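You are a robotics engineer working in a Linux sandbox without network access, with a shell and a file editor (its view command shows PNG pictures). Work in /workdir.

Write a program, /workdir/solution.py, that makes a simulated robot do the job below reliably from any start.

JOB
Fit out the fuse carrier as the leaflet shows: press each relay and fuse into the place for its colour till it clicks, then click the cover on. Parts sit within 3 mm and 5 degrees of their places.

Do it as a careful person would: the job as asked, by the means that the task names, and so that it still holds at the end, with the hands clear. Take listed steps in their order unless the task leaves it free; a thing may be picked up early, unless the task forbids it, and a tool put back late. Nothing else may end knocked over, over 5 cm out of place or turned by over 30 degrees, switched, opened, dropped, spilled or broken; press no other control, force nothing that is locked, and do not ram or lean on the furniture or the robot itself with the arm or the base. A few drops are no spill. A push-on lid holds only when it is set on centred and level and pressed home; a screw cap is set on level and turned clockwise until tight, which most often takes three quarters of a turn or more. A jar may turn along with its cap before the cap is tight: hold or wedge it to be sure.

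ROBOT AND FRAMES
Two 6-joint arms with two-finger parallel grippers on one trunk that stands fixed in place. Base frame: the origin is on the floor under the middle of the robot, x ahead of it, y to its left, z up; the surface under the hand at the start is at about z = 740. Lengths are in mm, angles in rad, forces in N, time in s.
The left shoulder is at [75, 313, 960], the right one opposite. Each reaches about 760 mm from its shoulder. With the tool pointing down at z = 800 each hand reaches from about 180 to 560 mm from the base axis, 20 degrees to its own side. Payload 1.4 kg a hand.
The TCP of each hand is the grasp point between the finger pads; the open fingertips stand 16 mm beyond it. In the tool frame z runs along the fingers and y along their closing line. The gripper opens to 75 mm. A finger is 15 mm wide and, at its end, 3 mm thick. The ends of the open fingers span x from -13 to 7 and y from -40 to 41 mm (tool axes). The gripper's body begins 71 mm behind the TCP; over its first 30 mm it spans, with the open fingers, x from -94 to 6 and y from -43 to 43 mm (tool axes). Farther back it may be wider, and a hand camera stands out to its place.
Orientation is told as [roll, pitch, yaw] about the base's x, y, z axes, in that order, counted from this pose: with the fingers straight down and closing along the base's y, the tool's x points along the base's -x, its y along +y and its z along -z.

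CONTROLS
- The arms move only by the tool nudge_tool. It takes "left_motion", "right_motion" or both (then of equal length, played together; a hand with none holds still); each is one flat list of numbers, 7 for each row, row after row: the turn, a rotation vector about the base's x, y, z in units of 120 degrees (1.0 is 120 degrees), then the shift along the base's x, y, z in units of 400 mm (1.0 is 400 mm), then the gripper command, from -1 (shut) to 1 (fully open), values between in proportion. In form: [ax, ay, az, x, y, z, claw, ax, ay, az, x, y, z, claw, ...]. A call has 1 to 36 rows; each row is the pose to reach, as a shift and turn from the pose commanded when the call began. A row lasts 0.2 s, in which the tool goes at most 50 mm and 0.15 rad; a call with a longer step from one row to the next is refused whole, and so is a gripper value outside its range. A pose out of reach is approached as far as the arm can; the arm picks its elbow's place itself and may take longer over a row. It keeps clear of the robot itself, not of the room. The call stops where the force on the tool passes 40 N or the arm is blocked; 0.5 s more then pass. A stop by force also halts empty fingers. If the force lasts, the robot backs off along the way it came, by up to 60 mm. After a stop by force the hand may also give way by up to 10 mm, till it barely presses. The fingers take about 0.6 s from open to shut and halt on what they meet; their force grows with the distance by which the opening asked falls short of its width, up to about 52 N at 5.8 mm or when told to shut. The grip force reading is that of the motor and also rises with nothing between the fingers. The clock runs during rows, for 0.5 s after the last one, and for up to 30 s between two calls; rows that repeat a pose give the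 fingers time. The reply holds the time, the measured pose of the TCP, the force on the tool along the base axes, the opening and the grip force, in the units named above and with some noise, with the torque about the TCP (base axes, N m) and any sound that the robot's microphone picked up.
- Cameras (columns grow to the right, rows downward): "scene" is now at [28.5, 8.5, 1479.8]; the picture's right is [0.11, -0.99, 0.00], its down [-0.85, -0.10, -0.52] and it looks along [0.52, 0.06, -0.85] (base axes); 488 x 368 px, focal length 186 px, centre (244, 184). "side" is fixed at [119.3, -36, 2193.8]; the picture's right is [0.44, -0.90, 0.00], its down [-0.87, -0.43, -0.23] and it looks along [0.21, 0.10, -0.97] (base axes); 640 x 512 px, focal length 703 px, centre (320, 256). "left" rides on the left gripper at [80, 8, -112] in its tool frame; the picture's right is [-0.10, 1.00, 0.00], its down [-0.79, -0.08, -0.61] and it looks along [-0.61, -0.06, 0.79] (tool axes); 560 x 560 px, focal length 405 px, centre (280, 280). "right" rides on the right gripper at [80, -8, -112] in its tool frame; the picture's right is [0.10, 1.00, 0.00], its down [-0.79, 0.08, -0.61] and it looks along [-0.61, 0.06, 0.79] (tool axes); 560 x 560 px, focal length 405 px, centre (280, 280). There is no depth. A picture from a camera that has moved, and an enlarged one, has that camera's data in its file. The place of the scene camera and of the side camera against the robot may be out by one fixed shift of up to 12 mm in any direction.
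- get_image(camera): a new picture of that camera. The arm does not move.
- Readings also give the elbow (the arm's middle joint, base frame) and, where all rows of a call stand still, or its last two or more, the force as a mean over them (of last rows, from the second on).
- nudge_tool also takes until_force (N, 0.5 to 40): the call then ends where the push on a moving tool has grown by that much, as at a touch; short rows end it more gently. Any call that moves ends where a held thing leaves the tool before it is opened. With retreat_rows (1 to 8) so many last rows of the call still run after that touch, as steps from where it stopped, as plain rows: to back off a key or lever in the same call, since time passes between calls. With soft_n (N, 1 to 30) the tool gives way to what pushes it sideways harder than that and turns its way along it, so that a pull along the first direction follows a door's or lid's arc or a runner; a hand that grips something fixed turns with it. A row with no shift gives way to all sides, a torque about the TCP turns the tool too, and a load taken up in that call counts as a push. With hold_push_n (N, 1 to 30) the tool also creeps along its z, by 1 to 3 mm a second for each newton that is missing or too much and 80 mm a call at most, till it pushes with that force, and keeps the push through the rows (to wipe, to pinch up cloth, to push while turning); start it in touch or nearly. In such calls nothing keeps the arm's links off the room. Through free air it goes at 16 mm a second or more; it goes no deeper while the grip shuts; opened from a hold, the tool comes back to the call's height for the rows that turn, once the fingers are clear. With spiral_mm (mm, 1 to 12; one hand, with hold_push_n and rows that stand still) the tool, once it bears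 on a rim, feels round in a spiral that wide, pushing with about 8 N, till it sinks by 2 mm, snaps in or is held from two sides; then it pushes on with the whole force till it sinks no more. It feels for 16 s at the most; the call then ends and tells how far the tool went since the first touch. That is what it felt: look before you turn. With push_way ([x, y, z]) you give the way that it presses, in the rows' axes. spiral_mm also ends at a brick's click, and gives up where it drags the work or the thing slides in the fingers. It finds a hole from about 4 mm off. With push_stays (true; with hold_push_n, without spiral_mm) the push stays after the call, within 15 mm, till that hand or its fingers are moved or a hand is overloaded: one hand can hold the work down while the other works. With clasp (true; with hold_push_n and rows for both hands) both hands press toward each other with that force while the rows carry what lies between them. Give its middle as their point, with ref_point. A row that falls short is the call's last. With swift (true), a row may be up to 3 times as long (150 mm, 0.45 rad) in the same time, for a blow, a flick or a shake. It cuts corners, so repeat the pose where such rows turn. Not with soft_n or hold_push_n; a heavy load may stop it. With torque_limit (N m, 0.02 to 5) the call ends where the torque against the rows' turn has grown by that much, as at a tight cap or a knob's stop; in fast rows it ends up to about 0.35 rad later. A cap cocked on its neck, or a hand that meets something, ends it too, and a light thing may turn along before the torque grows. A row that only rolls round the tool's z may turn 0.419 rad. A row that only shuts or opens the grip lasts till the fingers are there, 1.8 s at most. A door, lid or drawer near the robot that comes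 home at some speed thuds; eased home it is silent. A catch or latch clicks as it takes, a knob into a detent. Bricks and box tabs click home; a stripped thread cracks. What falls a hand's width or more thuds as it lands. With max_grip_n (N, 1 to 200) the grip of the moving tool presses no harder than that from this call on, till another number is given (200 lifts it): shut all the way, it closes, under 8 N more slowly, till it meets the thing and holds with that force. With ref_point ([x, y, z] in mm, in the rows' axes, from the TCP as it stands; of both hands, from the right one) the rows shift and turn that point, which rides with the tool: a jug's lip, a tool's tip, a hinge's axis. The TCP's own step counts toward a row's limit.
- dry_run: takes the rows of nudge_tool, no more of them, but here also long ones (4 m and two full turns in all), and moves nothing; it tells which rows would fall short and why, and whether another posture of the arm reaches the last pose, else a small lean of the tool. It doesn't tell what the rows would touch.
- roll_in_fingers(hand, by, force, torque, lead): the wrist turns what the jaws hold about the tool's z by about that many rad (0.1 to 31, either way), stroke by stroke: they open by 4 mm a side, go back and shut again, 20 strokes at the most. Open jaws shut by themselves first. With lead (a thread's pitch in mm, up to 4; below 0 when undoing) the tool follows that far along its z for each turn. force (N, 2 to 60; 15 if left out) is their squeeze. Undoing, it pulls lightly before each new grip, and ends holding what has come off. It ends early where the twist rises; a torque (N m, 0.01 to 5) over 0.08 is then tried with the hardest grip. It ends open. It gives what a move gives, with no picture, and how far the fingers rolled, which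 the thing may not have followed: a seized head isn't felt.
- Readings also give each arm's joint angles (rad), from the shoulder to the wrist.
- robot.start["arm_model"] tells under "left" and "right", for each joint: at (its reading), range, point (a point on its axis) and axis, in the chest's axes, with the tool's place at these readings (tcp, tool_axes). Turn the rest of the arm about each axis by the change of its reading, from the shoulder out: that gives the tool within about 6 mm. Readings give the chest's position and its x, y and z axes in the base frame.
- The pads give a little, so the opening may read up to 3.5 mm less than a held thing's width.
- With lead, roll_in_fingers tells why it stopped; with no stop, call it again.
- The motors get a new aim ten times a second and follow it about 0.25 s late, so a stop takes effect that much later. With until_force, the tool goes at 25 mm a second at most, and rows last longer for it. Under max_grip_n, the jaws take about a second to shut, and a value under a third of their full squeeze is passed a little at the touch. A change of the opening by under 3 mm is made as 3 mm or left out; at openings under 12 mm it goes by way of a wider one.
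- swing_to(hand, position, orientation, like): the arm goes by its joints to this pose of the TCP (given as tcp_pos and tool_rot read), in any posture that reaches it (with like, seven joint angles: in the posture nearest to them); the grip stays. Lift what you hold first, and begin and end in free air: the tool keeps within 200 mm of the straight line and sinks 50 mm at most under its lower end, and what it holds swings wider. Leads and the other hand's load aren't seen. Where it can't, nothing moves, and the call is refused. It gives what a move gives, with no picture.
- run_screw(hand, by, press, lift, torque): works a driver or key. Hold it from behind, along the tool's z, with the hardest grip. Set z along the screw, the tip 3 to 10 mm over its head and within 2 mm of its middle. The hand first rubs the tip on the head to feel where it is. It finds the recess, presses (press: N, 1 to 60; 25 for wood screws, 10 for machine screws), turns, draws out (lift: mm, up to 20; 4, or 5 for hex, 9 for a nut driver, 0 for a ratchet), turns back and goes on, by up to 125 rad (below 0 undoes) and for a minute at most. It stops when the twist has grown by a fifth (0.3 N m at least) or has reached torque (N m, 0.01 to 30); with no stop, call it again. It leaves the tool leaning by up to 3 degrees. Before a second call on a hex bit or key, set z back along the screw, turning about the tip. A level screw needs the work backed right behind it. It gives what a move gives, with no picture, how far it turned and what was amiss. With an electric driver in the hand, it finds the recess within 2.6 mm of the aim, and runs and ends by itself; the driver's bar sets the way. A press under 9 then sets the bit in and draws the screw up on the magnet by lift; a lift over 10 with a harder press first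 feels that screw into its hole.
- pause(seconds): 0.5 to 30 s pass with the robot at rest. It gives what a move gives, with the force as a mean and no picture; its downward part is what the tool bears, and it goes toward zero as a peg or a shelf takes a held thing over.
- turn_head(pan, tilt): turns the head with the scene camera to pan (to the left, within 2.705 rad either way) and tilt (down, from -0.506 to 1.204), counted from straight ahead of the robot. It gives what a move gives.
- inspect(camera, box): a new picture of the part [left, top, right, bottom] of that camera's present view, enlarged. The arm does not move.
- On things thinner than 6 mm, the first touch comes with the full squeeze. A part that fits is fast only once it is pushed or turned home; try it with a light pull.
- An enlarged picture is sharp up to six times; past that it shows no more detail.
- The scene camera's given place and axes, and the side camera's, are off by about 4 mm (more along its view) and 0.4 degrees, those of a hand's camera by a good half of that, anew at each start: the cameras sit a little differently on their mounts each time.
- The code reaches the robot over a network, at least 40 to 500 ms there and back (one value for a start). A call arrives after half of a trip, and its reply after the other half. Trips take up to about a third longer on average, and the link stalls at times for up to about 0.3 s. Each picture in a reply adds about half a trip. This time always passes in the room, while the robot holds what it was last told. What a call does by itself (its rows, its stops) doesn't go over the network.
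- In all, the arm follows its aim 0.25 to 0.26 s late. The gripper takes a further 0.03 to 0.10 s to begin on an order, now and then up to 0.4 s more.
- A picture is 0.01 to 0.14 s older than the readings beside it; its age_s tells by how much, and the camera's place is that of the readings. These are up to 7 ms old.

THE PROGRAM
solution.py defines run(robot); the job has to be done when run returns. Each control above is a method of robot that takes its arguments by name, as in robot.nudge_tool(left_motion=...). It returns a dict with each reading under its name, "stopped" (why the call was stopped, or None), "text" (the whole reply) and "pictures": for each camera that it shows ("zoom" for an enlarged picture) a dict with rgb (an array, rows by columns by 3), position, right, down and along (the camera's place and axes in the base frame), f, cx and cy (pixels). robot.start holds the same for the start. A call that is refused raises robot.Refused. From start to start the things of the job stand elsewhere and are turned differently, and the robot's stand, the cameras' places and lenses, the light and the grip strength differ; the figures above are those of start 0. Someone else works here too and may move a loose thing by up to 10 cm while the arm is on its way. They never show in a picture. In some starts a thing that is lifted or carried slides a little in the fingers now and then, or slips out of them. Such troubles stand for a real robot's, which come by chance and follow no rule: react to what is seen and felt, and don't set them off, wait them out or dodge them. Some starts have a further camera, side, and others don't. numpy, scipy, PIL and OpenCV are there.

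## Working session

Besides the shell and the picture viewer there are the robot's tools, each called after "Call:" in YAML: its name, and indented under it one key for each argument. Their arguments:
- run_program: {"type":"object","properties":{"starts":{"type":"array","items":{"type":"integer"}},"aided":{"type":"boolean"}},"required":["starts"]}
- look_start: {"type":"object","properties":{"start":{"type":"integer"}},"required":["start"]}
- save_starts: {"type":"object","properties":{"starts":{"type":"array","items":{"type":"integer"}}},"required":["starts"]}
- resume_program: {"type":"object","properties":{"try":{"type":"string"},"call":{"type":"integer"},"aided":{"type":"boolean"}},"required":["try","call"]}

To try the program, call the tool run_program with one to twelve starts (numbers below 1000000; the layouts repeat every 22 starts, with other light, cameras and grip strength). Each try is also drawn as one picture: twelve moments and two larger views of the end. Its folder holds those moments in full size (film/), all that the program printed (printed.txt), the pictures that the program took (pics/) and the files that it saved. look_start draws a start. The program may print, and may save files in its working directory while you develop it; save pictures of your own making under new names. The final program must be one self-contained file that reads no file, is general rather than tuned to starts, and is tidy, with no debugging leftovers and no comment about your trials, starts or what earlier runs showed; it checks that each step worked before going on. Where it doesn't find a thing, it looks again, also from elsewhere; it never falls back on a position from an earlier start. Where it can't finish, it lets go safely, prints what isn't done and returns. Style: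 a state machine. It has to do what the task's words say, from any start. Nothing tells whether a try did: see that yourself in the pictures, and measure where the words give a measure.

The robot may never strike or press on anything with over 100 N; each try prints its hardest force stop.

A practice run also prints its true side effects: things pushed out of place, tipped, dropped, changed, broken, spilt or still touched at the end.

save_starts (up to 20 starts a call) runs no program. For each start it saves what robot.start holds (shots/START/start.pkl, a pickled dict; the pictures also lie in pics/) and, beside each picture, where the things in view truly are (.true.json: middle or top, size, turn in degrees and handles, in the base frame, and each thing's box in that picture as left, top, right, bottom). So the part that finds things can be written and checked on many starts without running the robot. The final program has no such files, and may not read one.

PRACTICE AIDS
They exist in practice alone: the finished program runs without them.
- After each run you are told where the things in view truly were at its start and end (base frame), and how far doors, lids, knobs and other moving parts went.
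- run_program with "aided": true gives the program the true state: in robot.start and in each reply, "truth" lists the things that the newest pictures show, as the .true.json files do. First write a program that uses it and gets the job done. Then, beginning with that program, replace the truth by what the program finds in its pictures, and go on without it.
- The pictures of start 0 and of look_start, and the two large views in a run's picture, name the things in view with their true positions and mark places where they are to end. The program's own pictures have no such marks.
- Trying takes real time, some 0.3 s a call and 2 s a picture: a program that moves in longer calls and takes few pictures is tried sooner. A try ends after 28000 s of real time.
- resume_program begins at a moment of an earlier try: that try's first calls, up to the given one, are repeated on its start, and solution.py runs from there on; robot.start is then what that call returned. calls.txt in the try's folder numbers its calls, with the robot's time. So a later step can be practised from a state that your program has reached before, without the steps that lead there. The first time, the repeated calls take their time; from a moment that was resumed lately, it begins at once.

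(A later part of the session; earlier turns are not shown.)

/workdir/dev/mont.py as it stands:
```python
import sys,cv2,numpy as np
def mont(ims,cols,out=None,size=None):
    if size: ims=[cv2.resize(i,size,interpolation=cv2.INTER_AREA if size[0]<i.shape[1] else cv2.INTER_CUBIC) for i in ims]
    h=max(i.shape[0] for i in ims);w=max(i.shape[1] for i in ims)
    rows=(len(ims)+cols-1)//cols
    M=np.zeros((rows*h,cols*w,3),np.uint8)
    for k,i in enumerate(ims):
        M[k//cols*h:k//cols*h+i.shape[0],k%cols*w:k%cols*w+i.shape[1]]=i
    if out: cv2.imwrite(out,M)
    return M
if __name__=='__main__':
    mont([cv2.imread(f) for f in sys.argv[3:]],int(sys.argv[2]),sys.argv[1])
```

View /workdir/v/m1.png

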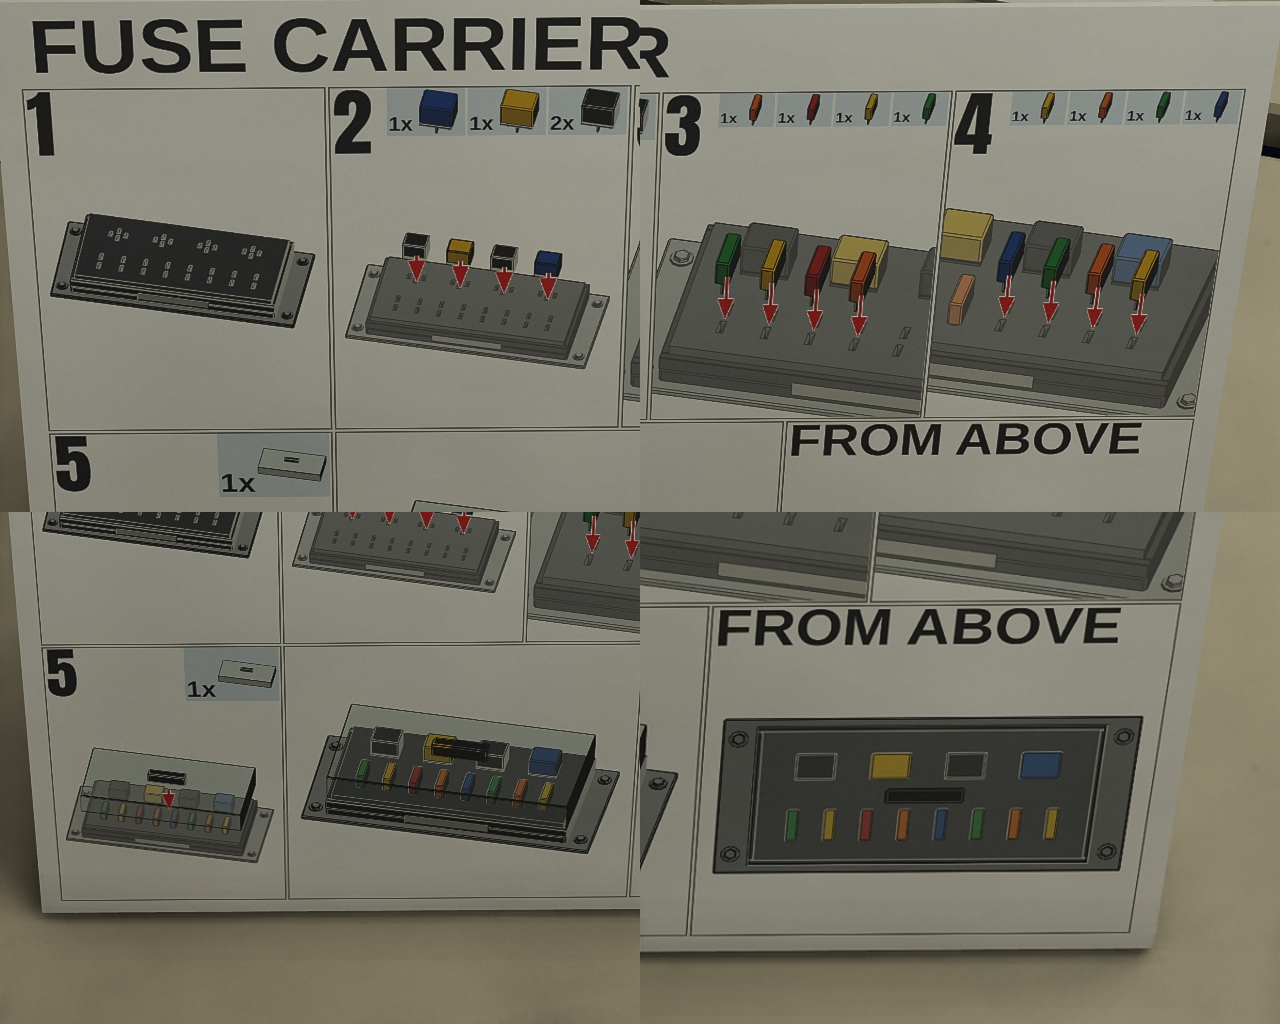

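View /workdir/v/m2.png

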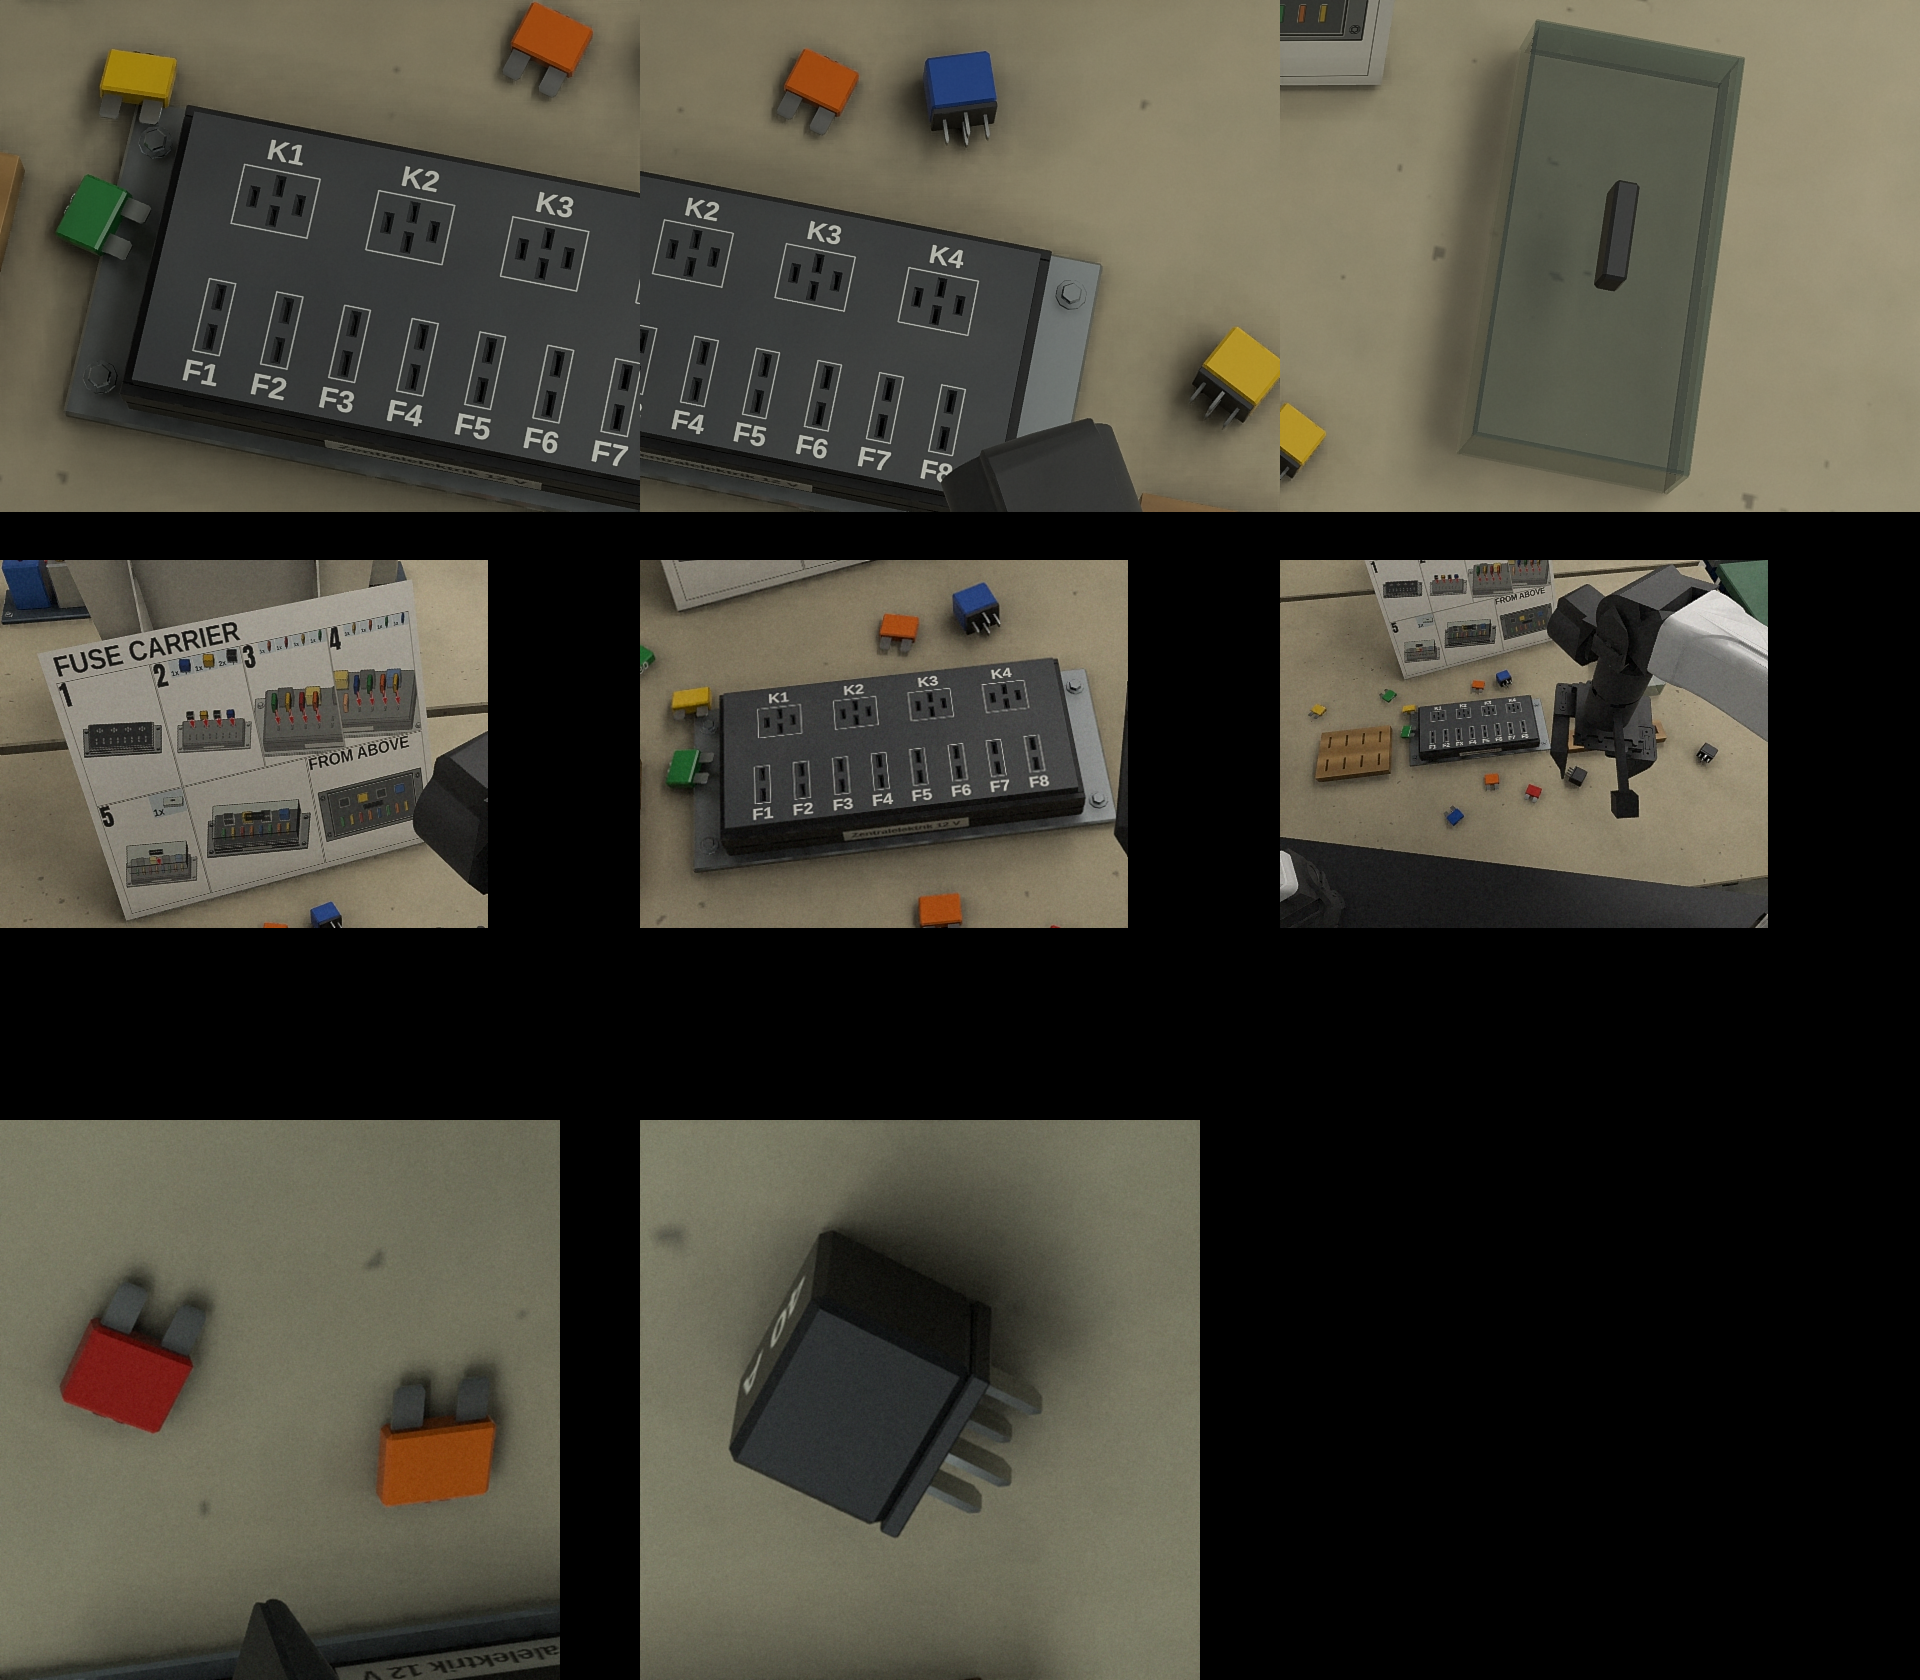

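```bash
cd /workdir; cat > dev/truth.py <<'E'
import json,glob,numpy as np
def things(s):
    out=[]
    for f in glob.glob(f'/workdir/shots/{s}/pics/*.true.json'):
        for t in json.load(open(f))['things']:
            if not any(o['name']==t['name'] and o['centre']==t['centre'] for o in out): out.append(t)
    return out
E
python3 - <<'E'
import sys;sys.path.insert(0,'dev')
from truth import *
import pickle
B=np.array([[60,300],[60,-300]])
for s in list(range(25)):
    T=things(s)
    fr=[t for t in T if t['name']=='fuse rack']; rr=[t for t in T if t['name']=='relay rack']; cv=[t for t in T if t['name']=='fuse cover']
    d=pickle.load(open(f'shots/{s}/start.pkl','rb'))
    P=[t for t in T if t['name'] in('relay','blade fuse')]
    reach=sorted([int(np.linalg.norm(B-np.array(t['centre'][:2]),axis=1).min()) for t in P])
    print(s,len(P),'fr',[(t['centre'],t['yaw']) for t in fr],'rr',[(t['centre'][:2],t['yaw']) for t in rr],'cv',[(t['centre'],t['yaw'],t['tilt'],int(np.linalg.norm(B[1]-t['centre'][:2]))) for t in cv])
    print('    reach',reach[0],reach[-4:],'odd',[(t['name'][0],t['tilt'],t['foot_top_z']) for t in P if t['tilt']!=90 or t['foot_top_z'][1]-t['foot_top_z'][0] not in (9,24)], {c:(p['f'],p['rgb'].shape[1]) for c,p in d['pictures'].items() if c!='side'}, set(tuple(t['size']) for t in P) if s<2 else '')
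E
```

```text
0 12 fr [([380.0, 396.0, 750.0], -76.0)] rr [([487.0, -164.0], -76.0)] cv [([733.0, -187.0, 773.0], 15.0, 0, 682)]
    reach 252 [490, 541, 551, 592] odd [('b', 108, [740.0, 761.0]), ('b', 110, [740.0, 760.0])] {'scene': (185.6, 488), 'right': (404.8, 560), 'left': (404.8, 560)} {(9.0, 29.0, 34.0), (30.0, 24.0, 39.0)}
1 12 fr [([472.0, 235.0, 750.0], -86.0)] rr [([476.0, -337.0], -86.0)] cv [([652.0, -286.0, 773.0], -1.0, 0, 592)]
    reach 227 [527, 546, 584, 626] odd [('b', 92, [740.0, 758.0])] {'scene': (214.8, 488), 'right': (404.8, 560), 'left': (404.8, 560)} {(9.0, 29.0, 34.0), (30.0, 24.0, 39.0)}
2 12 fr [([424.0, 459.0, 750.0], -85.0)] rr [([444.0, -111.0], -85.0)] cv [([702.0, -185.0, 773.0], -179.0, 0, 652)]
    reach 172 [543, 547, 555, 579] odd [] {'scene': (207.9, 488), 'right': (404.8, 560), 'left': (404.8, 560)} 
3 12 fr [([390.0, 385.0, 750.0], -77.0)] rr [([479.0, -179.0], -77.0)] cv [([692.0, -224.0, 773.0], 173.0, 0, 636)]
    reach 239 [479, 499, 507, 726] odd [('b', 89, [740.0, 755.0]), ('b', 90, [740.0, 755.0])] {'scene': (239.2, 488), 'right': (404.8, 560), 'left': (404.8, 560)} 
4 12 fr [([460.0, 287.0, 750.0], -88.0)] rr [([445.0, -284.0], -88.0)] cv [([634.0, -397.0, 773.0], -115.0, 0, 582)]
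    reach 238 [404, 540, 561, 625] odd [('b', 96, [740.0, 758.0])] {'scene': (250.0, 488), 'right': (404.8, 560), 'left': (404.8, 560)} 
5 12 fr [([500.0, 228.0, 750.0], -96.0)] rr [([401.0, -334.0], -96.0)] cv [([580.0, -384.0, 773.0], 78.0, 0, 526)]
    reach 261 [586, 592, 624, 646] odd [] {'scene': (206.2, 488), 'right': (404.8, 560), 'left': (404.8, 560)} 
6 12 fr [([584.0, 191.0, 750.0], -101.0)] rr [([438.0, -360.0], -101.0)] cv [([602.0, -482.0, 773.0], -119.0, 0, 571)]
    reach 279 [557, 610, 694, 706] odd [('b', 71, [736.0, 756.0]), ('r', 96, [740.0, 768.0])] {'scene': (191.7, 488), 'right': (404.8, 560), 'left': (404.8, 560)} 
7 12 fr [([441.0, 238.0, 750.0], -75.0)] rr [([546.0, -309.0], -75.0)] cv [([744.0, -341.0, 773.0], -53.0, 0, 685)]
    reach 231 [525, 526, 595, 683] odd [] {'scene': (192.9, 488), 'right': (404.8, 560), 'left': (404.8, 560)} 
8 12 fr [([559.0, 222.0, 750.0], -98.0)] rr [([442.0, -337.0], -98.0)] cv [([649.0, -355.0, 773.0], -7.0, 0, 591)]
    reach 323 [510, 644, 651, 658] odd [('b', 83, [739.0, 756.0]), ('r', 83, [738.0, 772.0])] {'scene': (240.7, 488), 'right': (404.8, 560), 'left': (404.8, 560)} 
9 12 fr [([505.0, 219.0, 750.0], -96.0)] rr [([408.0, -344.0], -96.0)] cv [([623.0, -414.0, 773.0], 159.0, 0, 574)]
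    reach 208 [541, 573, 615, 656] odd [] {'scene': (196.0, 488), 'right': (404.8, 560), 'left': (404.8, 560)} 
10 12 fr [([551.0, 337.0, 750.0], -91.0)] rr [([501.0, -232.0], -91.0)] cv [([764.0, -322.0, 773.0], 20.0, 0, 704)]
    reach 245 [477, 488, 515, 522] odd [('b', 109, [740.0, 760.0]), ('r', 96, [740.0, 768.0])] {'scene': (246.4, 488), 'right': (404.8, 560), 'left': (404.8, 560)} 
11 12 fr [([456.0, 278.0, 750.0], -84.0)] rr [([484.0, -293.0], -84.0)] cv [([697.0, -327.0, 773.0], 47.0, 0, 637)]
    reach 206 [536, 543, 565, 627] odd [('r', 96, [740.0, 768.0]), ('r', 90, [740.0, 770.0])] {'scene': (248.2, 488), 'right': (404.8, 560), 'left': (404.8, 560)} 
12 12 fr [([499.0, 181.0, 750.0], -95.0)] rr [([413.0, -384.0], -95.0)] cv [([647.0, -456.0, 773.0], 16.0, 0, 607)]
    reach 314 [489, 538, 548, 622] odd [('r', 102, [740.0, 773.0])] {'scene': (225.9, 488), 'right': (404.8, 560), 'left': (404.8, 560)} 
13 12 fr [([390.0, 389.0, 750.0], -76.0)] rr [([493.0, -173.0], -76.0)] cv [([708.0, -108.0, 773.0], -68.0, 0, 675)]
    reach 199 [523, 528, 536, 543] odd [] {'scene': (198.0, 488), 'right': (404.8, 560), 'left': (404.8, 560)} 
14 12 fr [([531.0, 136.0, 750.0], -101.0)] rr [([383.0, -420.0], -101.0)] cv [([489.0, -456.0, 773.0], -98.0, 0, 456)]
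    reach 258 [610, 613, 616, 664] odd [('b', 91, [740.0, 756.0])] {'scene': (215.9, 488), 'right': (404.8, 560), 'left': (404.8, 560)} 
15 12 fr [([415.0, 440.0, 750.0], -81.0)] rr [([472.0, -128.0], -81.0)] cv [([687.0, -144.0, 773.0], 54.0, 0, 646)]
    reach 254 [496, 504, 505, 576] odd [('b', 96, [740.0, 759.0]), ('b', 82, [738.0, 757.0])] {'scene': (214.6, 488), 'right': (404.8, 560), 'left': (404.8, 560)} 
16 12 fr [([525.0, 296.0, 750.0], -91.0)] rr [([553.0, -268.0], -59.0)] cv [([760.0, -352.0, 773.0], 74.0, 0, 701)]
    reach 322 [526, 609, 627, 667] odd [('b', 85, [739.0, 755.0]), ('b', 98, [740.0, 759.0]), ('r', 111, [740.0, 777.0])] {'scene': (237.0, 488), 'right': (404.8, 560), 'left': (404.8, 560)} 
17 12 fr [([506.0, 161.0, 750.0], -102.0)] rr [([351.0, -388.0], -102.0)] cv [([497.0, -493.0, 773.0], 72.0, 0, 477)]
    reach 199 [489, 554, 622, 658] odd [('r', 88, [740.0, 770.0])] {'scene': (208.3, 488), 'right': (404.8, 560), 'left': (404.8, 560)} 
18 12 fr [([475.0, 258.0, 750.0], -89.0)] rr [([452.0, -313.0], -89.0)] cv [([680.0, -366.0, 773.0], 104.0, 0, 623)]
    reach 276 [503, 535, 564, 625] odd [('b', 91, [740.0, 756.0])] {'scene': (208.4, 488), 'right': (404.8, 560), 'left': (404.8, 560)} 
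19 12 fr [([426.0, 406.0, 750.0], -84.0)] rr [([455.0, -165.0], -84.0)] cv [([690.0, -245.0, 773.0], -173.0, 0, 632)]
    reach 196 [491, 533, 546, 562] odd [] {'scene': (210.5, 488), 'right': (404.8, 560), 'left': (404.8, 560)} 
20 12 fr [([454.0, 321.0, 750.0], -80.0)] rr [([523.0, -246.0], -80.0)] cv [([724.0, -266.0, 773.0], 101.0, 0, 664)]
    reach 222 [549, 561, 589, 651] odd [('b', 105, [740.0, 760.0])] {'scene': (206.3, 488), 'right': (404.8, 560), 'left': (404.8, 560)} 
21 12 fr [([553.0, 244.0, 750.0], -99.0)] rr [([433.0, -315.0], -99.0)] cv [([728.0, -408.0, 773.0], -79.0, 0, 676)]
    reach 159 [470, 530, 554, 605] odd [('b', 106, [740.0, 758.0])] {'scene': (183.0, 488), 'right': (404.8, 560), 'left': (404.8, 560)} 
22 12 fr [([380.0, 396.0, 750.0], -76.0)] rr [([487.0, -164.0], -76.0)] cv [([733.0, -187.0, 773.0], 15.0, 0, 682)]
    reach 252 [490, 541, 551, 592] odd [('b', 108, [740.0, 761.0]), ('b', 110, [740.0, 760.0])] {'scene': (198.0, 488), 'right': (404.8, 560), 'left': (404.8, 560)} 
23 12 fr [([472.0, 235.0, 750.0], -86.0)] rr [([476.0, -337.0], -86.0)] cv [([652.0, -286.0, 773.0], -1.0, 0, 592)]
    reach 227 [527, 546, 584, 626] odd [('b', 92, [740.0, 758.0])] {'scene': (222.6, 488), 'right': (404.8, 560), 'left': (404.8, 560)} 
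24 12 fr [([424.0, 459.0, 750.0], -85.0)] rr [([444.0, -111.0], -85.0)] cv [([702.0, -185.0, 773.0], -179.0, 0, 652)]
    reach 172 [543, 547, 555, 579] odd [] {'scene': (193.0, 488), 'right': (404.8, 560), 'left': (404.8, 560)} 
```

```bash
cd /workdir; df -h . | tail -1
cat > dev/lib0.py <<'E'
import numpy as np, pickle, cv2, time
from scipy.spatial.transform import Rotation as Rot
DOWN=np.diag([-1.,1,-1])
def rv(v): return Rot.from_rotvec(v).as_matrix()
def lg(R): return Rot.from_matrix(R).as_rotvec()
def Rz(a): return rv([0,0,a])
def Ry(a): return rv([0,a,0])
def Rx(a): return rv([a,0,0])
def from_rpy(r): return Rot.from_euler('xyz',r).as_matrix()@DOWN
def to_rpy(R): return Rot.from_matrix(R@DOWN).as_euler('xyz')
BASE={'left':np.array([60,300,960.]),'right':np.array([60,-300,960.])}
L1,L2,OFF,L3,L4,L5=264.0,252.2,0.2402,74.0,166.5,44.0
def canon(h,q):
    s=-1 if h=='left' else 1
    return np.array([s*q[0],q[1],q[3],q[4],-s*(q[5]-np.pi/2),s*q[6]])
def fk(h,c,frames=False):
    A=Rz(c[0]); p1=BASE[h]; p2=p1+A@[20,0,0]
    B=A@Ry(c[1]); p3=p2+B@[0,0,L1]
    C=A@Ry(c[1]+c[2]-OFF); p4=p3+C@[0,0,L2]
    D=A@Ry(c[1]+c[2]+c[3]); p5=p4+D@[0,0,L3]
    E=D@Rx(-c[4]); F=E@Rz(c[5])
    p=p5+F@[L5,0,L4]
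    if frames: return p,F,[p1,p2,p3,p4,p5,p5],[A[:,2],A[:,1],A[:,1],A[:,1],-D[:,0],F[:,2]]
    return p,F
def ik(h,p,R):
    W=p-R@[L5,0,L4]-BASE[h]
    az=np.arctan2(W[1],W[0]); A=Rz(az); M=A.T@R; z=M[:,2]
    phi=np.arctan2(z[0],z[2])%(2*np.pi); c5=np.arcsin(np.clip(z[1],-1,1))
    N=(Ry(phi)@Rx(-c5)).T@M; c6=np.arctan2(N[1,0],N[0,0])
    r=np.hypot(W[0],W[1])-20-L3*np.sin(phi); zz=W[2]-L3*np.cos(phi); d=np.hypot(r,zz)
    if d>L1+L2: return None
    e=np.arccos((d*d-L1*L1-L2*L2)/(2*L1*L2))
    c2=np.arctan2(r,zz)-np.arctan2(L2*np.sin(e),L1+L2*np.cos(e))
    return np.array([az,c2,e+OFF,phi-c2-e-OFF,c5,c6])
class Bot:
    def __init__(s,robot):
        s.r=robot; s.last=robot.start; s.claw={h:robot.start[h+'_width']/37.5-1 for h in BASE}; s.log=[]
        for h in BASE:
            if robot.start[h+'_gripper_force']>15: s.claw[h]=-1
            s.claw[h]=float(np.clip(s.claw[h],-1,1))
    def pose(s,h): return np.array(s.last[h+'_tcp_pos']),from_rpy(s.last[h+'_tool_rot'])
    def q(s,h): return canon(h,s.last[h+'_joint angles'])
    def call(s,name,**k):
        r=getattr(s.r,name)(**k)
        if 'left_tcp_pos' in r: s.last=r
        return r
    def rel(s,h,dp=(0,0,0),dr=(0,0,0),step=40,rstep=.14,hold=0,**k):
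        dp=np.array(dp,float);dr=np.array(dr,float)
        n=int(max(1,np.ceil(np.linalg.norm(dp)/step),np.ceil(np.linalg.norm(dr)/rstep)))
        n=min(n,36-hold)
        rows=[]
        for i in list(range(1,n+1))+[n]*hold:
            rows+=list(dr*i/n/np.radians(120))+list(dp*i/n/400)+[s.claw[h]]
        return s.call('nudge_tool',**{h+'_motion':[float(x) for x in rows]},**k)
    def go(s,h,p,R,n=1,**k):
        for i in range(n):
            p0,R0=s.pose(h)
            r=s.rel(h,np.array(p)-p0,lg(R@R0.T),**k)
            if r['stopped']: print('STOP',r['stopped'])
        return r
    def grip(s,h,w,**k):
        s.claw[h]=float(np.clip(w/37.5-1,-1,1)); return s.rel(h,**k)
    def pic(s,cam,box=None,tag=None):
        r=s.call('inspect',camera=cam,box=[int(round(b)) for b in box]) if box is not None else s.call('get_image',camera=cam)
        p=dict(list(r['pictures'].values())[0]); p['cam']=cam;p['box']=box;p['tag']=tag
        p['state']={k:v for k,v in s.last.items() if k not in('pictures','text')}
        q=dict(p); q['png']=cv2.imencode('.png',q.pop('rgb')[...,::-1])[1]; s.log.append(q)
        return p
    def save(s,name='log.pkl'): pickle.dump(s.log,open(name,'wb'))
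    def st(s,h):
        l=s.last; return f"t{l['t']} p{l[h+'_tcp_pos']} r{l[h+'_tool_rot']} F{l[h+'_contact_force']} w{l[h+'_width']} g{l[h+'_gripper_force']} {l['stopped'] or ''} "+' | '.join(x for x in l['text'].split('\n') if not x.startswith(('left_','right_','t:','chest','head','right joints','left joints')))
def load(f):
    L=pickle.load(open(f,'rb'))
    for p in L: p['rgb']=cv2.imdecode(p.pop('png'),1)[...,::-1].copy()
    return L
def camR(p):
    M=np.array([p['right'],p['down'],p['along']]).T; u,_,v=np.linalg.svd(M); return u@v
def proj(p,X):
    c=(np.asarray(X)-p['position'])@camR(p); return c[...,:2]/c[...,2:]*p['f']+[p['cx'],p['cy']]
E
python3 - <<'E'
import sys;sys.path.insert(0,'dev')
from lib0 import *
np.set_printoptions(precision=3,suppress=True)
for s in range(4):
    d=pickle.load(open(f'shots/{s}/start.pkl','rb'))
    for h in BASE:
        c=canon(h,d[h+'_joint angles']); p,R=fk(h,c); R0=from_rpy(d[h+'_tool_rot']);P=d['pictures'][h]
        print(p-d[h+'_tcp_pos'],lg(R@R0.T),ik(h,np.array(d[h+'_tcp_pos']),R0)-c, R0.T@(P['position']-d[h+'_tcp_pos']),lg(R0.T@camR(P)))
E
cat > solution.py <<'E'
import sys; sys.path.insert(0,'/workdir/dev')
from lib0 import *
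np.set_printoptions(precision=3,suppress=True,linewidth=200)
def run(robot):
    b=Bot(robot)
    b.go('right',[250,-350,950],DOWN)
    C=np.array([466,134,770.])
    rng=np.random.default_rng(0)
    h='left'
    k=0
    while k<30:
        R=Rz(rng.uniform(-1.6,1.0))@Ry(rng.uniform(-.4,.6))@Rx(rng.uniform(-.4,.4))@DOWN
        d=R@np.array([-.3,0,.95]); dist=rng.uniform(260,400)
        p=C-d*dist-R@[80,8,-112]
        c=ik(h,p,R)
        if c is None or abs(c[3])>1.5 or abs(c[5])>2 or c[2]<.5 or p[2]<850 or p[0]>480: continue
        k+=1
        b.go(h,p,R)
        p1,R1=b.pose(h)
        print(k,p1-p,lg(R1@R.T),b.q(h)-c,b.last[h+'_contact_force'])
        b.pic(h,tag=k)
    for i in range(3): b.pic(h,tag='rep')
    b.go(h,[420,130,850],Rz(.24)@Ry(.3)@DOWN)
    b.pic(h)
    for x in range(0,400,190):
        for y in (0,150): b.pic(h,[x,y,x+180,y+180])
    for ax in range(3):
        for d in [1,1,1,1,-1,-1,-1,-1,-1,-1,3,3,-3,-3]:
            p0,R0=b.pose(h); v=np.zeros(3);v[ax]=d
            b.rel(h,v); p1,R1=b.pose(h); print(v,p1-p0,lg(R1@R0.T),b.last[h+'_contact_force'])
    b.save()
    print('.\n'*1500)
E
```

```text
/dev/vda        252G  1.6G   80G   2% /
[-0.541  0.163 -0.055] [ 0.    -0.001  0.001] [-0.002  0.001 -0.002  0.001  0.    -0.001] [  79.61     8.303 -111.949] [-0.497 -0.549  1.603]
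[ 0.064  0.146 -0.392] [ 0.001 -0.     0.   ] [-0.     0.    -0.002  0.002 -0.    -0.   ] [  80.581   -7.861 -111.427] [-0.535 -0.485  1.417]
[-0.019 -0.056 -0.285] [-0.    -0.001 -0.001] [-0.     0.001 -0.002  0.002  0.001 -0.001] [  79.497    7.941 -111.936] [-0.495 -0.55   1.602]
[-0.36   0.038 -0.064] [0.001 0.    0.   ] [-0.     0.001 -0.002  0.001 -0.001 -0.   ] [  80.526   -7.643 -111.779] [-0.532 -0.486  1.416]
[-0.126  0.057 -0.453] [ 0. -0.  0.] [-0.     0.001 -0.003  0.002 -0.    -0.   ] [  79.983    7.655 -111.917] [-0.497 -0.548  1.601]
[-0.027 -0.292 -0.035] [-0.    -0.001 -0.002] [ 0.     0.002 -0.002  0.001  0.    -0.002] [  80.061   -8.067 -111.546] [-0.533 -0.485  1.415]
[ 0.096  0.127 -0.465] [-0.001 -0.001  0.001] [-0.001  0.001 -0.003  0.003  0.     0.   ] [  80.087    8.019 -112.002] [-0.497 -0.55   1.602]
[ 0.063 -0.233 -0.364] [ 0.     0.    -0.001] [ 0.001  0.001 -0.003  0.002 -0.    -0.   ] [  80.092   -7.703 -111.358] [-0.533 -0.486  1.417]
```

Call:
run_program:
  starts: [0]
  aided: true

```text
start 0: the program ran to its end; ended at 124 s after 114 calls; force stops 0; side effects: none; picture: runs/005_start0/film.png
truly, at the start (base frame, mm): blade fuse middle [445.0, 295.0, 751.0], turned 104.0 degrees; blade fuse middle [477.0, 526.0, 744.0], turned 159.0 degrees; blade fuse middle [332.0, 5.0, 744.0], turned 164.0 degrees; blade fuse middle [349.0, 92.0, 744.0], turned -167.0 degrees; blade fuse middle [269.0, 159.0, 744.0], turned -129.0 degrees; blade fuse middle [545.0, 375.0, 744.0], turned -118.0 degrees; blade fuse middle [594.0, 163.0, 744.0], turned 179.0 degrees; blade fuse middle [502.0, 310.0, 750.0], turned 17.0 degrees; relay middle [464.0, -360.0, 752.0], turned 56.0 degrees; relay middle [549.0,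 -68.0, 752.0], turned 77.0 degrees; relay middle [381.0, -81.0, 752.0], turned -24.0 degrees; relay middle [617.0, 99.0, 752.0], turned 123.0 degrees; fuse cover middle [733.0, -187.0, 773.0], turned 15.0 degrees; fuse rack middle [380.0, 396.0, 750.0], turned -76.0 degrees; relay rack middle [487.0, -164.0, 750.0], turned -76.0 degrees
truly, at the end (base frame, mm): blade fuse middle [445.0, 295.0, 751.0], turned 104.0 degrees; blade fuse middle [477.0, 526.0, 744.0], turned 159.0 degrees; blade fuse middle [332.0, 5.0, 744.0], turned 164.0 degrees; blade fuse middle [349.0, 92.0, 744.0], turned -167.0 degrees; blade fuse middle [269.0, 159.0, 744.0], turned -129.0 degrees; blade fuse middle [545.0, 375.0, 744.0], turned -118.0 degrees; blade fuse middle [594.0, 163.0, 744.0], turned 179.0 degrees; blade fuse middle [502.0, 310.0, 750.0], turned 17.0 degrees; relay middle [464.0, -360.0, 752.0], turned 56.0 degrees; relay middle [549.0, -68.0, 752.0], turned 77.0 degrees; relay middle [381.0, -81.0, 752.0], turned -24.0 degrees; relay middle [617.0, 99.0, 752.0], turned 123.0 degrees; fuse cover middle [733.0, -187.0, 773.0], turned 15.0 degrees; fuse rack middle [380.0, 396.0, 750.0], turned -76.0 degrees; relay rack middle [487.0, -164.0, 750.0], turned -76.0 degrees; leaflet middle [775.0, 202.0, 873.0], turned -64.0 degrees

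.
.
.
.
.
.
.
.
.
.
.
.
.
.
.
.
.
.
.
.
.
.
.
.
.
.
.
.
.
.
.
.
.
.
.
.
.
.
.
.
.
.
.
.
.
.
.
.
.
.
.
.
.
.
.
.
.
.
.
.
.
.
.
.
.
.
.
.
.
.
.
.
.
.
.
.
.
.
.
.
.
.
.
.
.
.
.
.
.
.
.
.
.
.
.
.
.
.
.
.
.
.
.
.
.
.
.
.
.
.
.
.
.
.
.
.
.
.
.
.
.
.
.
.
.
.
.
.
.
.
.
.
.
.
.
.
.
.
.
.
.
.
.
.
.
.
.
.
.
.
.
.
.
.
.
.
.
.
.
.
.
.
.
.
.
.
.
.
.
.
.
.
.
.
.
.
.
.
.
.
.
.
.
.
.
.
.
.
.
.
.
.
.
.
.
.
.
.
.
.
.
.
.
.
.
.
.
.
.
.
.
.
.
.
.
.
.
.
.
.
.
.
.
.
.
.
.
.
.
.
.
.
.
.
.
.
.
.
.
.
.
.
.
.
.
.
.
.
.
.
.
.
.
.
.
.
.
.
.
.
.
.
.
.
.
.
.
.
.
.
.
.
.
.
.
.
.
.
.
.
.
.
.
.
.
.
.
.
.
.
.
.
.
.
.
.
.
.
.
.
.
.
.
.
.
.
.
.
.
.
.
.
.
.
.
.
.
.
.
.
.
.
.
.
.
.
.
.
.
.
.
.
.
.
.
.
.
.
.
.
.
.
.
.
.
.
.
.
.
.
.
.
.
.
.
.
.
.
.
.
.
.
.
.
.
.
.
.
.
.
.
.
.
.
.
.
.
.
.
.
.
.
.
.
.
.
.
.
.
.
.
.
.
.
.
.
.
.
.
.
.
.
.
.
.
.
.
.
.
.
.
.
.
.
.
.
.
.
.
.
.
.
.
.
.
.
.
.
.
.
.
.
.
.
.
.
.
.
.
.
.
.
.
.
.
.
.
.
.
.
.
.
.
.
.
.
.
.
.
.
.
.
.
.
.
.
.
.
.
.
.
.
.
.
.
.
.
.
.
.
.
.
.
.
.
.
.
.
.
.
.
.
.
.
.
.
.
.
.
.
.
.
.
.
.
.
.
.
.
.
.
.
.
.
.
.
.
.
.
.
.
.
.
.
.
.
.
.
.
.
.
.
.
.
.
.
.
.
.
.
.
.
.
.
.
.
.
.
.
.
.
.
.
.
.
.
.
.
.
.
.
.
.
.
.
.
.
.
.
.
.
.
.
.
.
.
.
.
.
.
.
.
.
.
.
.
.
.
.
.
.
.
.
.
.
.
.
.
.
.
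.
.
.
.
.
.
.
.
.
.
.
.
.
.
.
.
.
.
.
.
.
.
.
.
.
.
.
.
.
.
.
.
.
.
.
.
.
.
.
.
.
.
.
.
.
.
.
.
.
.
.
.
.
.
.
.
.
.
.
.
.
.
.
.
.
.
.
.
.
.
.
.
.
.
.
.
.
.
.
.
.
.
.
.
.
.
.
.
.
.
.
.
.
.
.
.
.
.
.
.
.
.
.
.
.
.
.
.
.
.
.
.
.
.
.
.
.
.
.
.
.
.
.
.
.
.
.
.
.
.
.
.
.
.
.
.
.
.
.
.
.
.
.
.
.
.
.
.
.
.
.
.
.
.
.
.
.
.
.
.
.
.
.
.
.
.
.
.
.
.
.
.
.
.
.
.
.
.
.
.
.
.
.
.
.
.
.
.
.
.
.
.
.
.
.
.
.
.
.
.
.
.
.
.
.
.
.
.
.
.
.
.
.
.
.
.
.
.
.
.
.
.
.
.
.
.
.
.
.
.
.
.
.
.
.
.
.
.
.
.
.
.
.
.
.
.
.
.
.
.
.
.
.
.
.
.
.
.
.
.
.
.
.
.
.
.
.
.
.
.
.
.
.
.
.
.
.
.
.
.
.
.
.
.
.
.
.
.
.
.
.
.
.
.
.
.
.
.
.
.
.
.
.
.
.
.
.
.
.
.
.
.
.
.
.
.
.
.
.
.
.
.
.
.
.
.
.
.
.
.
.
.
.
.
.
.
.
.
.
.
.
.
.
.
.
.
.
.
.
.
.
.
.
.
.
.
.
.
.
.
.
.
.
.
.
.
.
.
.
.
.
.
.
.
.
.
.
.
.
.
.
.
.
.
.
.
.
.
.
.
.
.
.
.
.
.
.
.
.
.
.
.
.
.
.
.
.
.
.
.
.
.
.
.
.
.
.
.
.
.
.
.
.
.
.
.
.
.
.
.
.
.
.
.
.
.
.
.
.
.
.
.
.
.
.
.
.
.
.
.
.
.
.
.
.
.
.
.
.
.
.
.
.
.
.
.
.
.
.
.
.
.
.
.
.
.
.
.
.
.
.
.
.
.
.
.
.
.
.
.
.
.
.
.
.
.
.
.
.
.
.
.
.
.
.
.
.
.
.
.
.
.
.
.
.
.
.
.
.
.
.
.
.
.
.
.
.
.
.
.
.
.
.
.
.
.
.
.
.
.
.
.
.
.
.
.
.
.
.
.
.
.
.
.
.
.
.
.
.
.
.
.
.
.
.
.
.
.
.
.
.
.
.
.
.
.
.
.
.
.
.
.
.
.
.
.
.
.
.
.
.
.
.
.
.
.
.
.
.
.
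.
.
.
.
.
.
.
.
.
.
.
.
.
.
.
.
.
.
.
.
.
.
.
.
.
.
.
.
.
.
.
.
.
.
.
.
.
.
.
.
.
.
.
.
.
.
.
.
.
```

```bash
cd /workdir; grep -v '^\.$' runs/005_start0/printed.txt | sed -n '1,12p;31,80p' | tr -s ' '; python3 - <<'E'
import sys;sys.path.insert(0,'dev')
from lib0 import *; from mont import mont
L=load('runs/005_start0/log.pkl')
mont([p['rgb'][...,::-1] for p in L[:6]+L[33:39]],4,'v/m1.png',(480,480))
E
```

```text
1 [-3.276 3.456 2.316] [ 0.006 -0.003 -0.003] [ 0.004 -0.018 0.016 0.001 0.004 0.01 ] [-1.4, 0.5, -0.4]
2 [ 4.177 -3.375 1.53 ] [-0.018 -0.009 0.002] [ 0.004 0.01 -0.024 -0.001 -0.009 0.001] [0.8, -0.2, 0.4]
3 [-1.574 0.696 -5.467] [ 0.02 -0.001 -0.002] [-0.007 -0.01 0.034 -0.023 0.02 -0.003] [1.1, -0.9, 0.2]
4 [ 0.982 -1.789 -0.545] [ 0.011 0.01 -0. ] [-0.009 0.017 -0.021 0.014 0.012 -0.007] [1.3, -0.7, 0.9]
5 [-1.406 2.528 4.77 ] [-0.003 -0.009 -0.004] [ 0.004 -0.023 0.019 -0.006 0.001 0.007] [-3.5, 1.7, -1.8]
6 [ 2.02 -0.52 -5.729] [0.002 0.019 0.005] [ 0.003 0.028 -0.018 0.008 -0.006 -0. ] [1.6, -0.8, 0.2]
7 [-2.245 -1.717 4.208] [-0.003 -0.012 0.006] [-0.002 -0.024 0.022 -0.014 -0.001 -0.01 ] [-2.4, 0.0, -1.0]
8 [ 3.128 0.876 -1.561] [-0.004 0.02 -0.005] [ 0.016 0.023 -0.022 0.013 -0.018 0.013] [2.3, -0.9, 0.6]
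9 [-4.204 0.874 2.486] [-0.006 -0.012 -0.001] [-0.007 -0.032 0.037 -0.018 0.004 -0.006] [-1.8, 2.1, -0.5]
10 [ 1.084 1.713 -0.362] [0.005 0.014 0. ] [ 0.007 0.013 -0.02 0.018 -0.006 0.008] [0.0, 1.1, 0.9]
11 [ 1.401 -3.679 -4.389] [0.001 0. 0.003] [-0.006 0.017 -0.005 -0.009 0.003 -0.011] [1.5, -1.0, 0.1]
12 [-1.956 1.019 3.116] [-0.005 -0.01 0.003] [-0.001 -0.02 0.018 -0.009 0.001 -0.003] [-1.6, 0.9, -0.5]
[1. 0. 0.] [ 0. 0. -0.1] [0. 0. 0.] [-0.2, 0.6, -0.3]
[1. 0. 0.] [ 1.3 0.3 -0.3] [0.002 0. 0.001] [-2.5, 0.5, -0.3]
[1. 0. 0.] [1. 0. 0.7] [-0.002 -0. 0.001] [-2.0, 1.4, 0.2]
[1. 0. 0.] [ 1.9 -0.5 0.3] [ 0. -0.002 -0. ] [-1.1, -0.6, -0.3]
[-1. 0. 0.] [ 0. -0.1 0.1] [0. 0. 0.] [0.3, -0.4, 1.0]
[-1. 0. 0.] [-1.1 0.5 -1. ] [0.002 0.007 0.001] [0.4, -0.8, 1.2]
[-1. 0. 0.] [-1.4 0.5 -0.9] [ 0. 0.003 -0. ] [1.4, -1.7, 1.2]
[-1. 0. 0.] [-2. 0.9 -2.5] [ 0.004 0.008 -0.001] [1.4, -1.3, 0.0]
[-1. 0. 0.] [-1.5 0.1 -2.4] [0. 0.003 0.001] [1.8, -0.3, 1.1]
[-1. 0. 0.] [-2.1 0.7 -1.6] [0.001 0.004 0. ] [1.9, -0.4, -0.4]
[3. 0. 0.] [ 2.4 -0.6 1.6] [-0.001 -0.007 -0. ] [-2.0, 1.1, -0.7]
[3. 0. 0.] [ 5.6 -1.4 5.9] [-0.007 -0.018 -0.001] [-1.6, -0.2, -0.9]
[-3. 0. 0.] [-3.1 0.7 -1.8] [0.004 0.01 0. ] [1.4, -0.7, 1.0]
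[-3. 0. 0.] [-4.1 1. -4.7] [ 0.004 0.014 -0. ] [1.4, -0.3, 0.3]
[0. 1. 0.] [-0.2 0.7 -0.4] [-0. 0.001 0.002] [1.0, -1.1, 0.0]
[0. 1. 0.] [0. 0.1 0. ] [0. 0. 0.] [1.0, -0.3, -0.1]
[0. 1. 0.] [-0.1 0.8 0. ] [ 0. -0. 0.001] [1.2, -0.4, -0.7]
[0. 1. 0.] [-0.6 1.2 -0.6] [0.001 0.002 0.001] [3.5, -1.7, -0.1]
[ 0. -1. 0.] [-0.2 -0.2 0. ] [0. 0. 0.] [2.1, 0.2, 0.0]
[ 0. -1. 0.] [-0.2 -0.6 0. ] [0. 0. 0.] [0.1, -0.6, -0.2]
[ 0. -1. 0.] [-0.2 -0.5 0. ] [0. 0. 0.] [-0.3, 0.6, -0.5]
[ 0. -1. 0.] [ 0.8 -0.4 0.6] [-0.001 -0.004 -0.001] [-0.4, 0.4, 0.3]
[ 0. -1. 0.] [ 1. -1.1 0.8] [-0. -0.003 0. ] [-1.5, -0.2, -0.6]
[ 0. -1. 0.] [ 0. -0.1 0. ] [-0.002 -0. 0.001] [-0.7, 0.2, 0.0]
[0. 3. 0.] [0.5 1.2 0.1] [-0.001 -0.001 0.002] [1.4, -1.1, 0.0]
[0. 3. 0.] [-0.1 1.3 -0.4] [ 0.002 0. -0.001] [0.7, 0.0, 0.7]
[ 0. -3. 0.] [ 0. -0.7 -0.1] [0. 0. 0.] [0.8, 0.2, 0.0]
[ 0. -3. 0.] [-0.7 -1.6 0.1] [ 0. 0.002 -0. ] [-0.2, 0.0, -0.4]
[0. 0. 1.] [-0.3 0. 0.3] [0. 0. 0.] [-0.1, 0.2, 0.4]
[0. 0. 1.] [0.2 0.3 0.6] [-0.001 0.002 0.002] [-1.0, -0.1, -0.7]
[0. 0. 1.] [ 0.5 -0.3 0.8] [ 0. -0.004 -0.002] [-0.1, 0.0, -1.4]
[0. 0. 1.] [-0.4 0.3 0.4] [ 0. 0.002 -0. ] [-0.8, 0.7, -0.5]
[ 0. 0. -1.] [-0.1 -0.2 -0.1] [-0. 0.002 -0. ] [0.6, -0.7, -1.0]
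[ 0. 0. -1.] [ 0. -0.1 0. ] [0. 0. 0.] [0.9, -0.2, -0.5]
[ 0. 0. -1.] [ 0.1 0. -0.1] [ 0. -0.002 0. ] [0.7, 0.0, -0.4]
[ 0. 0. -1.] [0. 0. 0.] [0. 0. 0.] [1.3, 0.7, 0.3]
[ 0. 0. -1.] [ 0.9 -0.4 -0.6] [-0. -0.003 -0.002] [1.0, -0.2, 0.4]
[ 0. 0. -1.] [0. 0. 0.] [0. 0. 0.] [0.6, 0.1, 0.3]
[0. 0. 3.] [-0.2 0. 0.3] [-0. 0.002 -0. ] [0.2, 0.5, -0.9]
[0. 0. 3.] [ 0.5 -0.1 2. ] [ 0. -0.002 0.002] [0.4, 0.2, -0.5]
[ 0. 0. -3.] [ 0.8 -0.3 -0.5] [-0.001 -0.004 0.001] [2.4, -0.4, -0.6]
[ 0. 0. -3.] [-0.5 0.1 -2.1] [-0. 0.002 -0.002] [-0.1, -0.3, 0.0]
```

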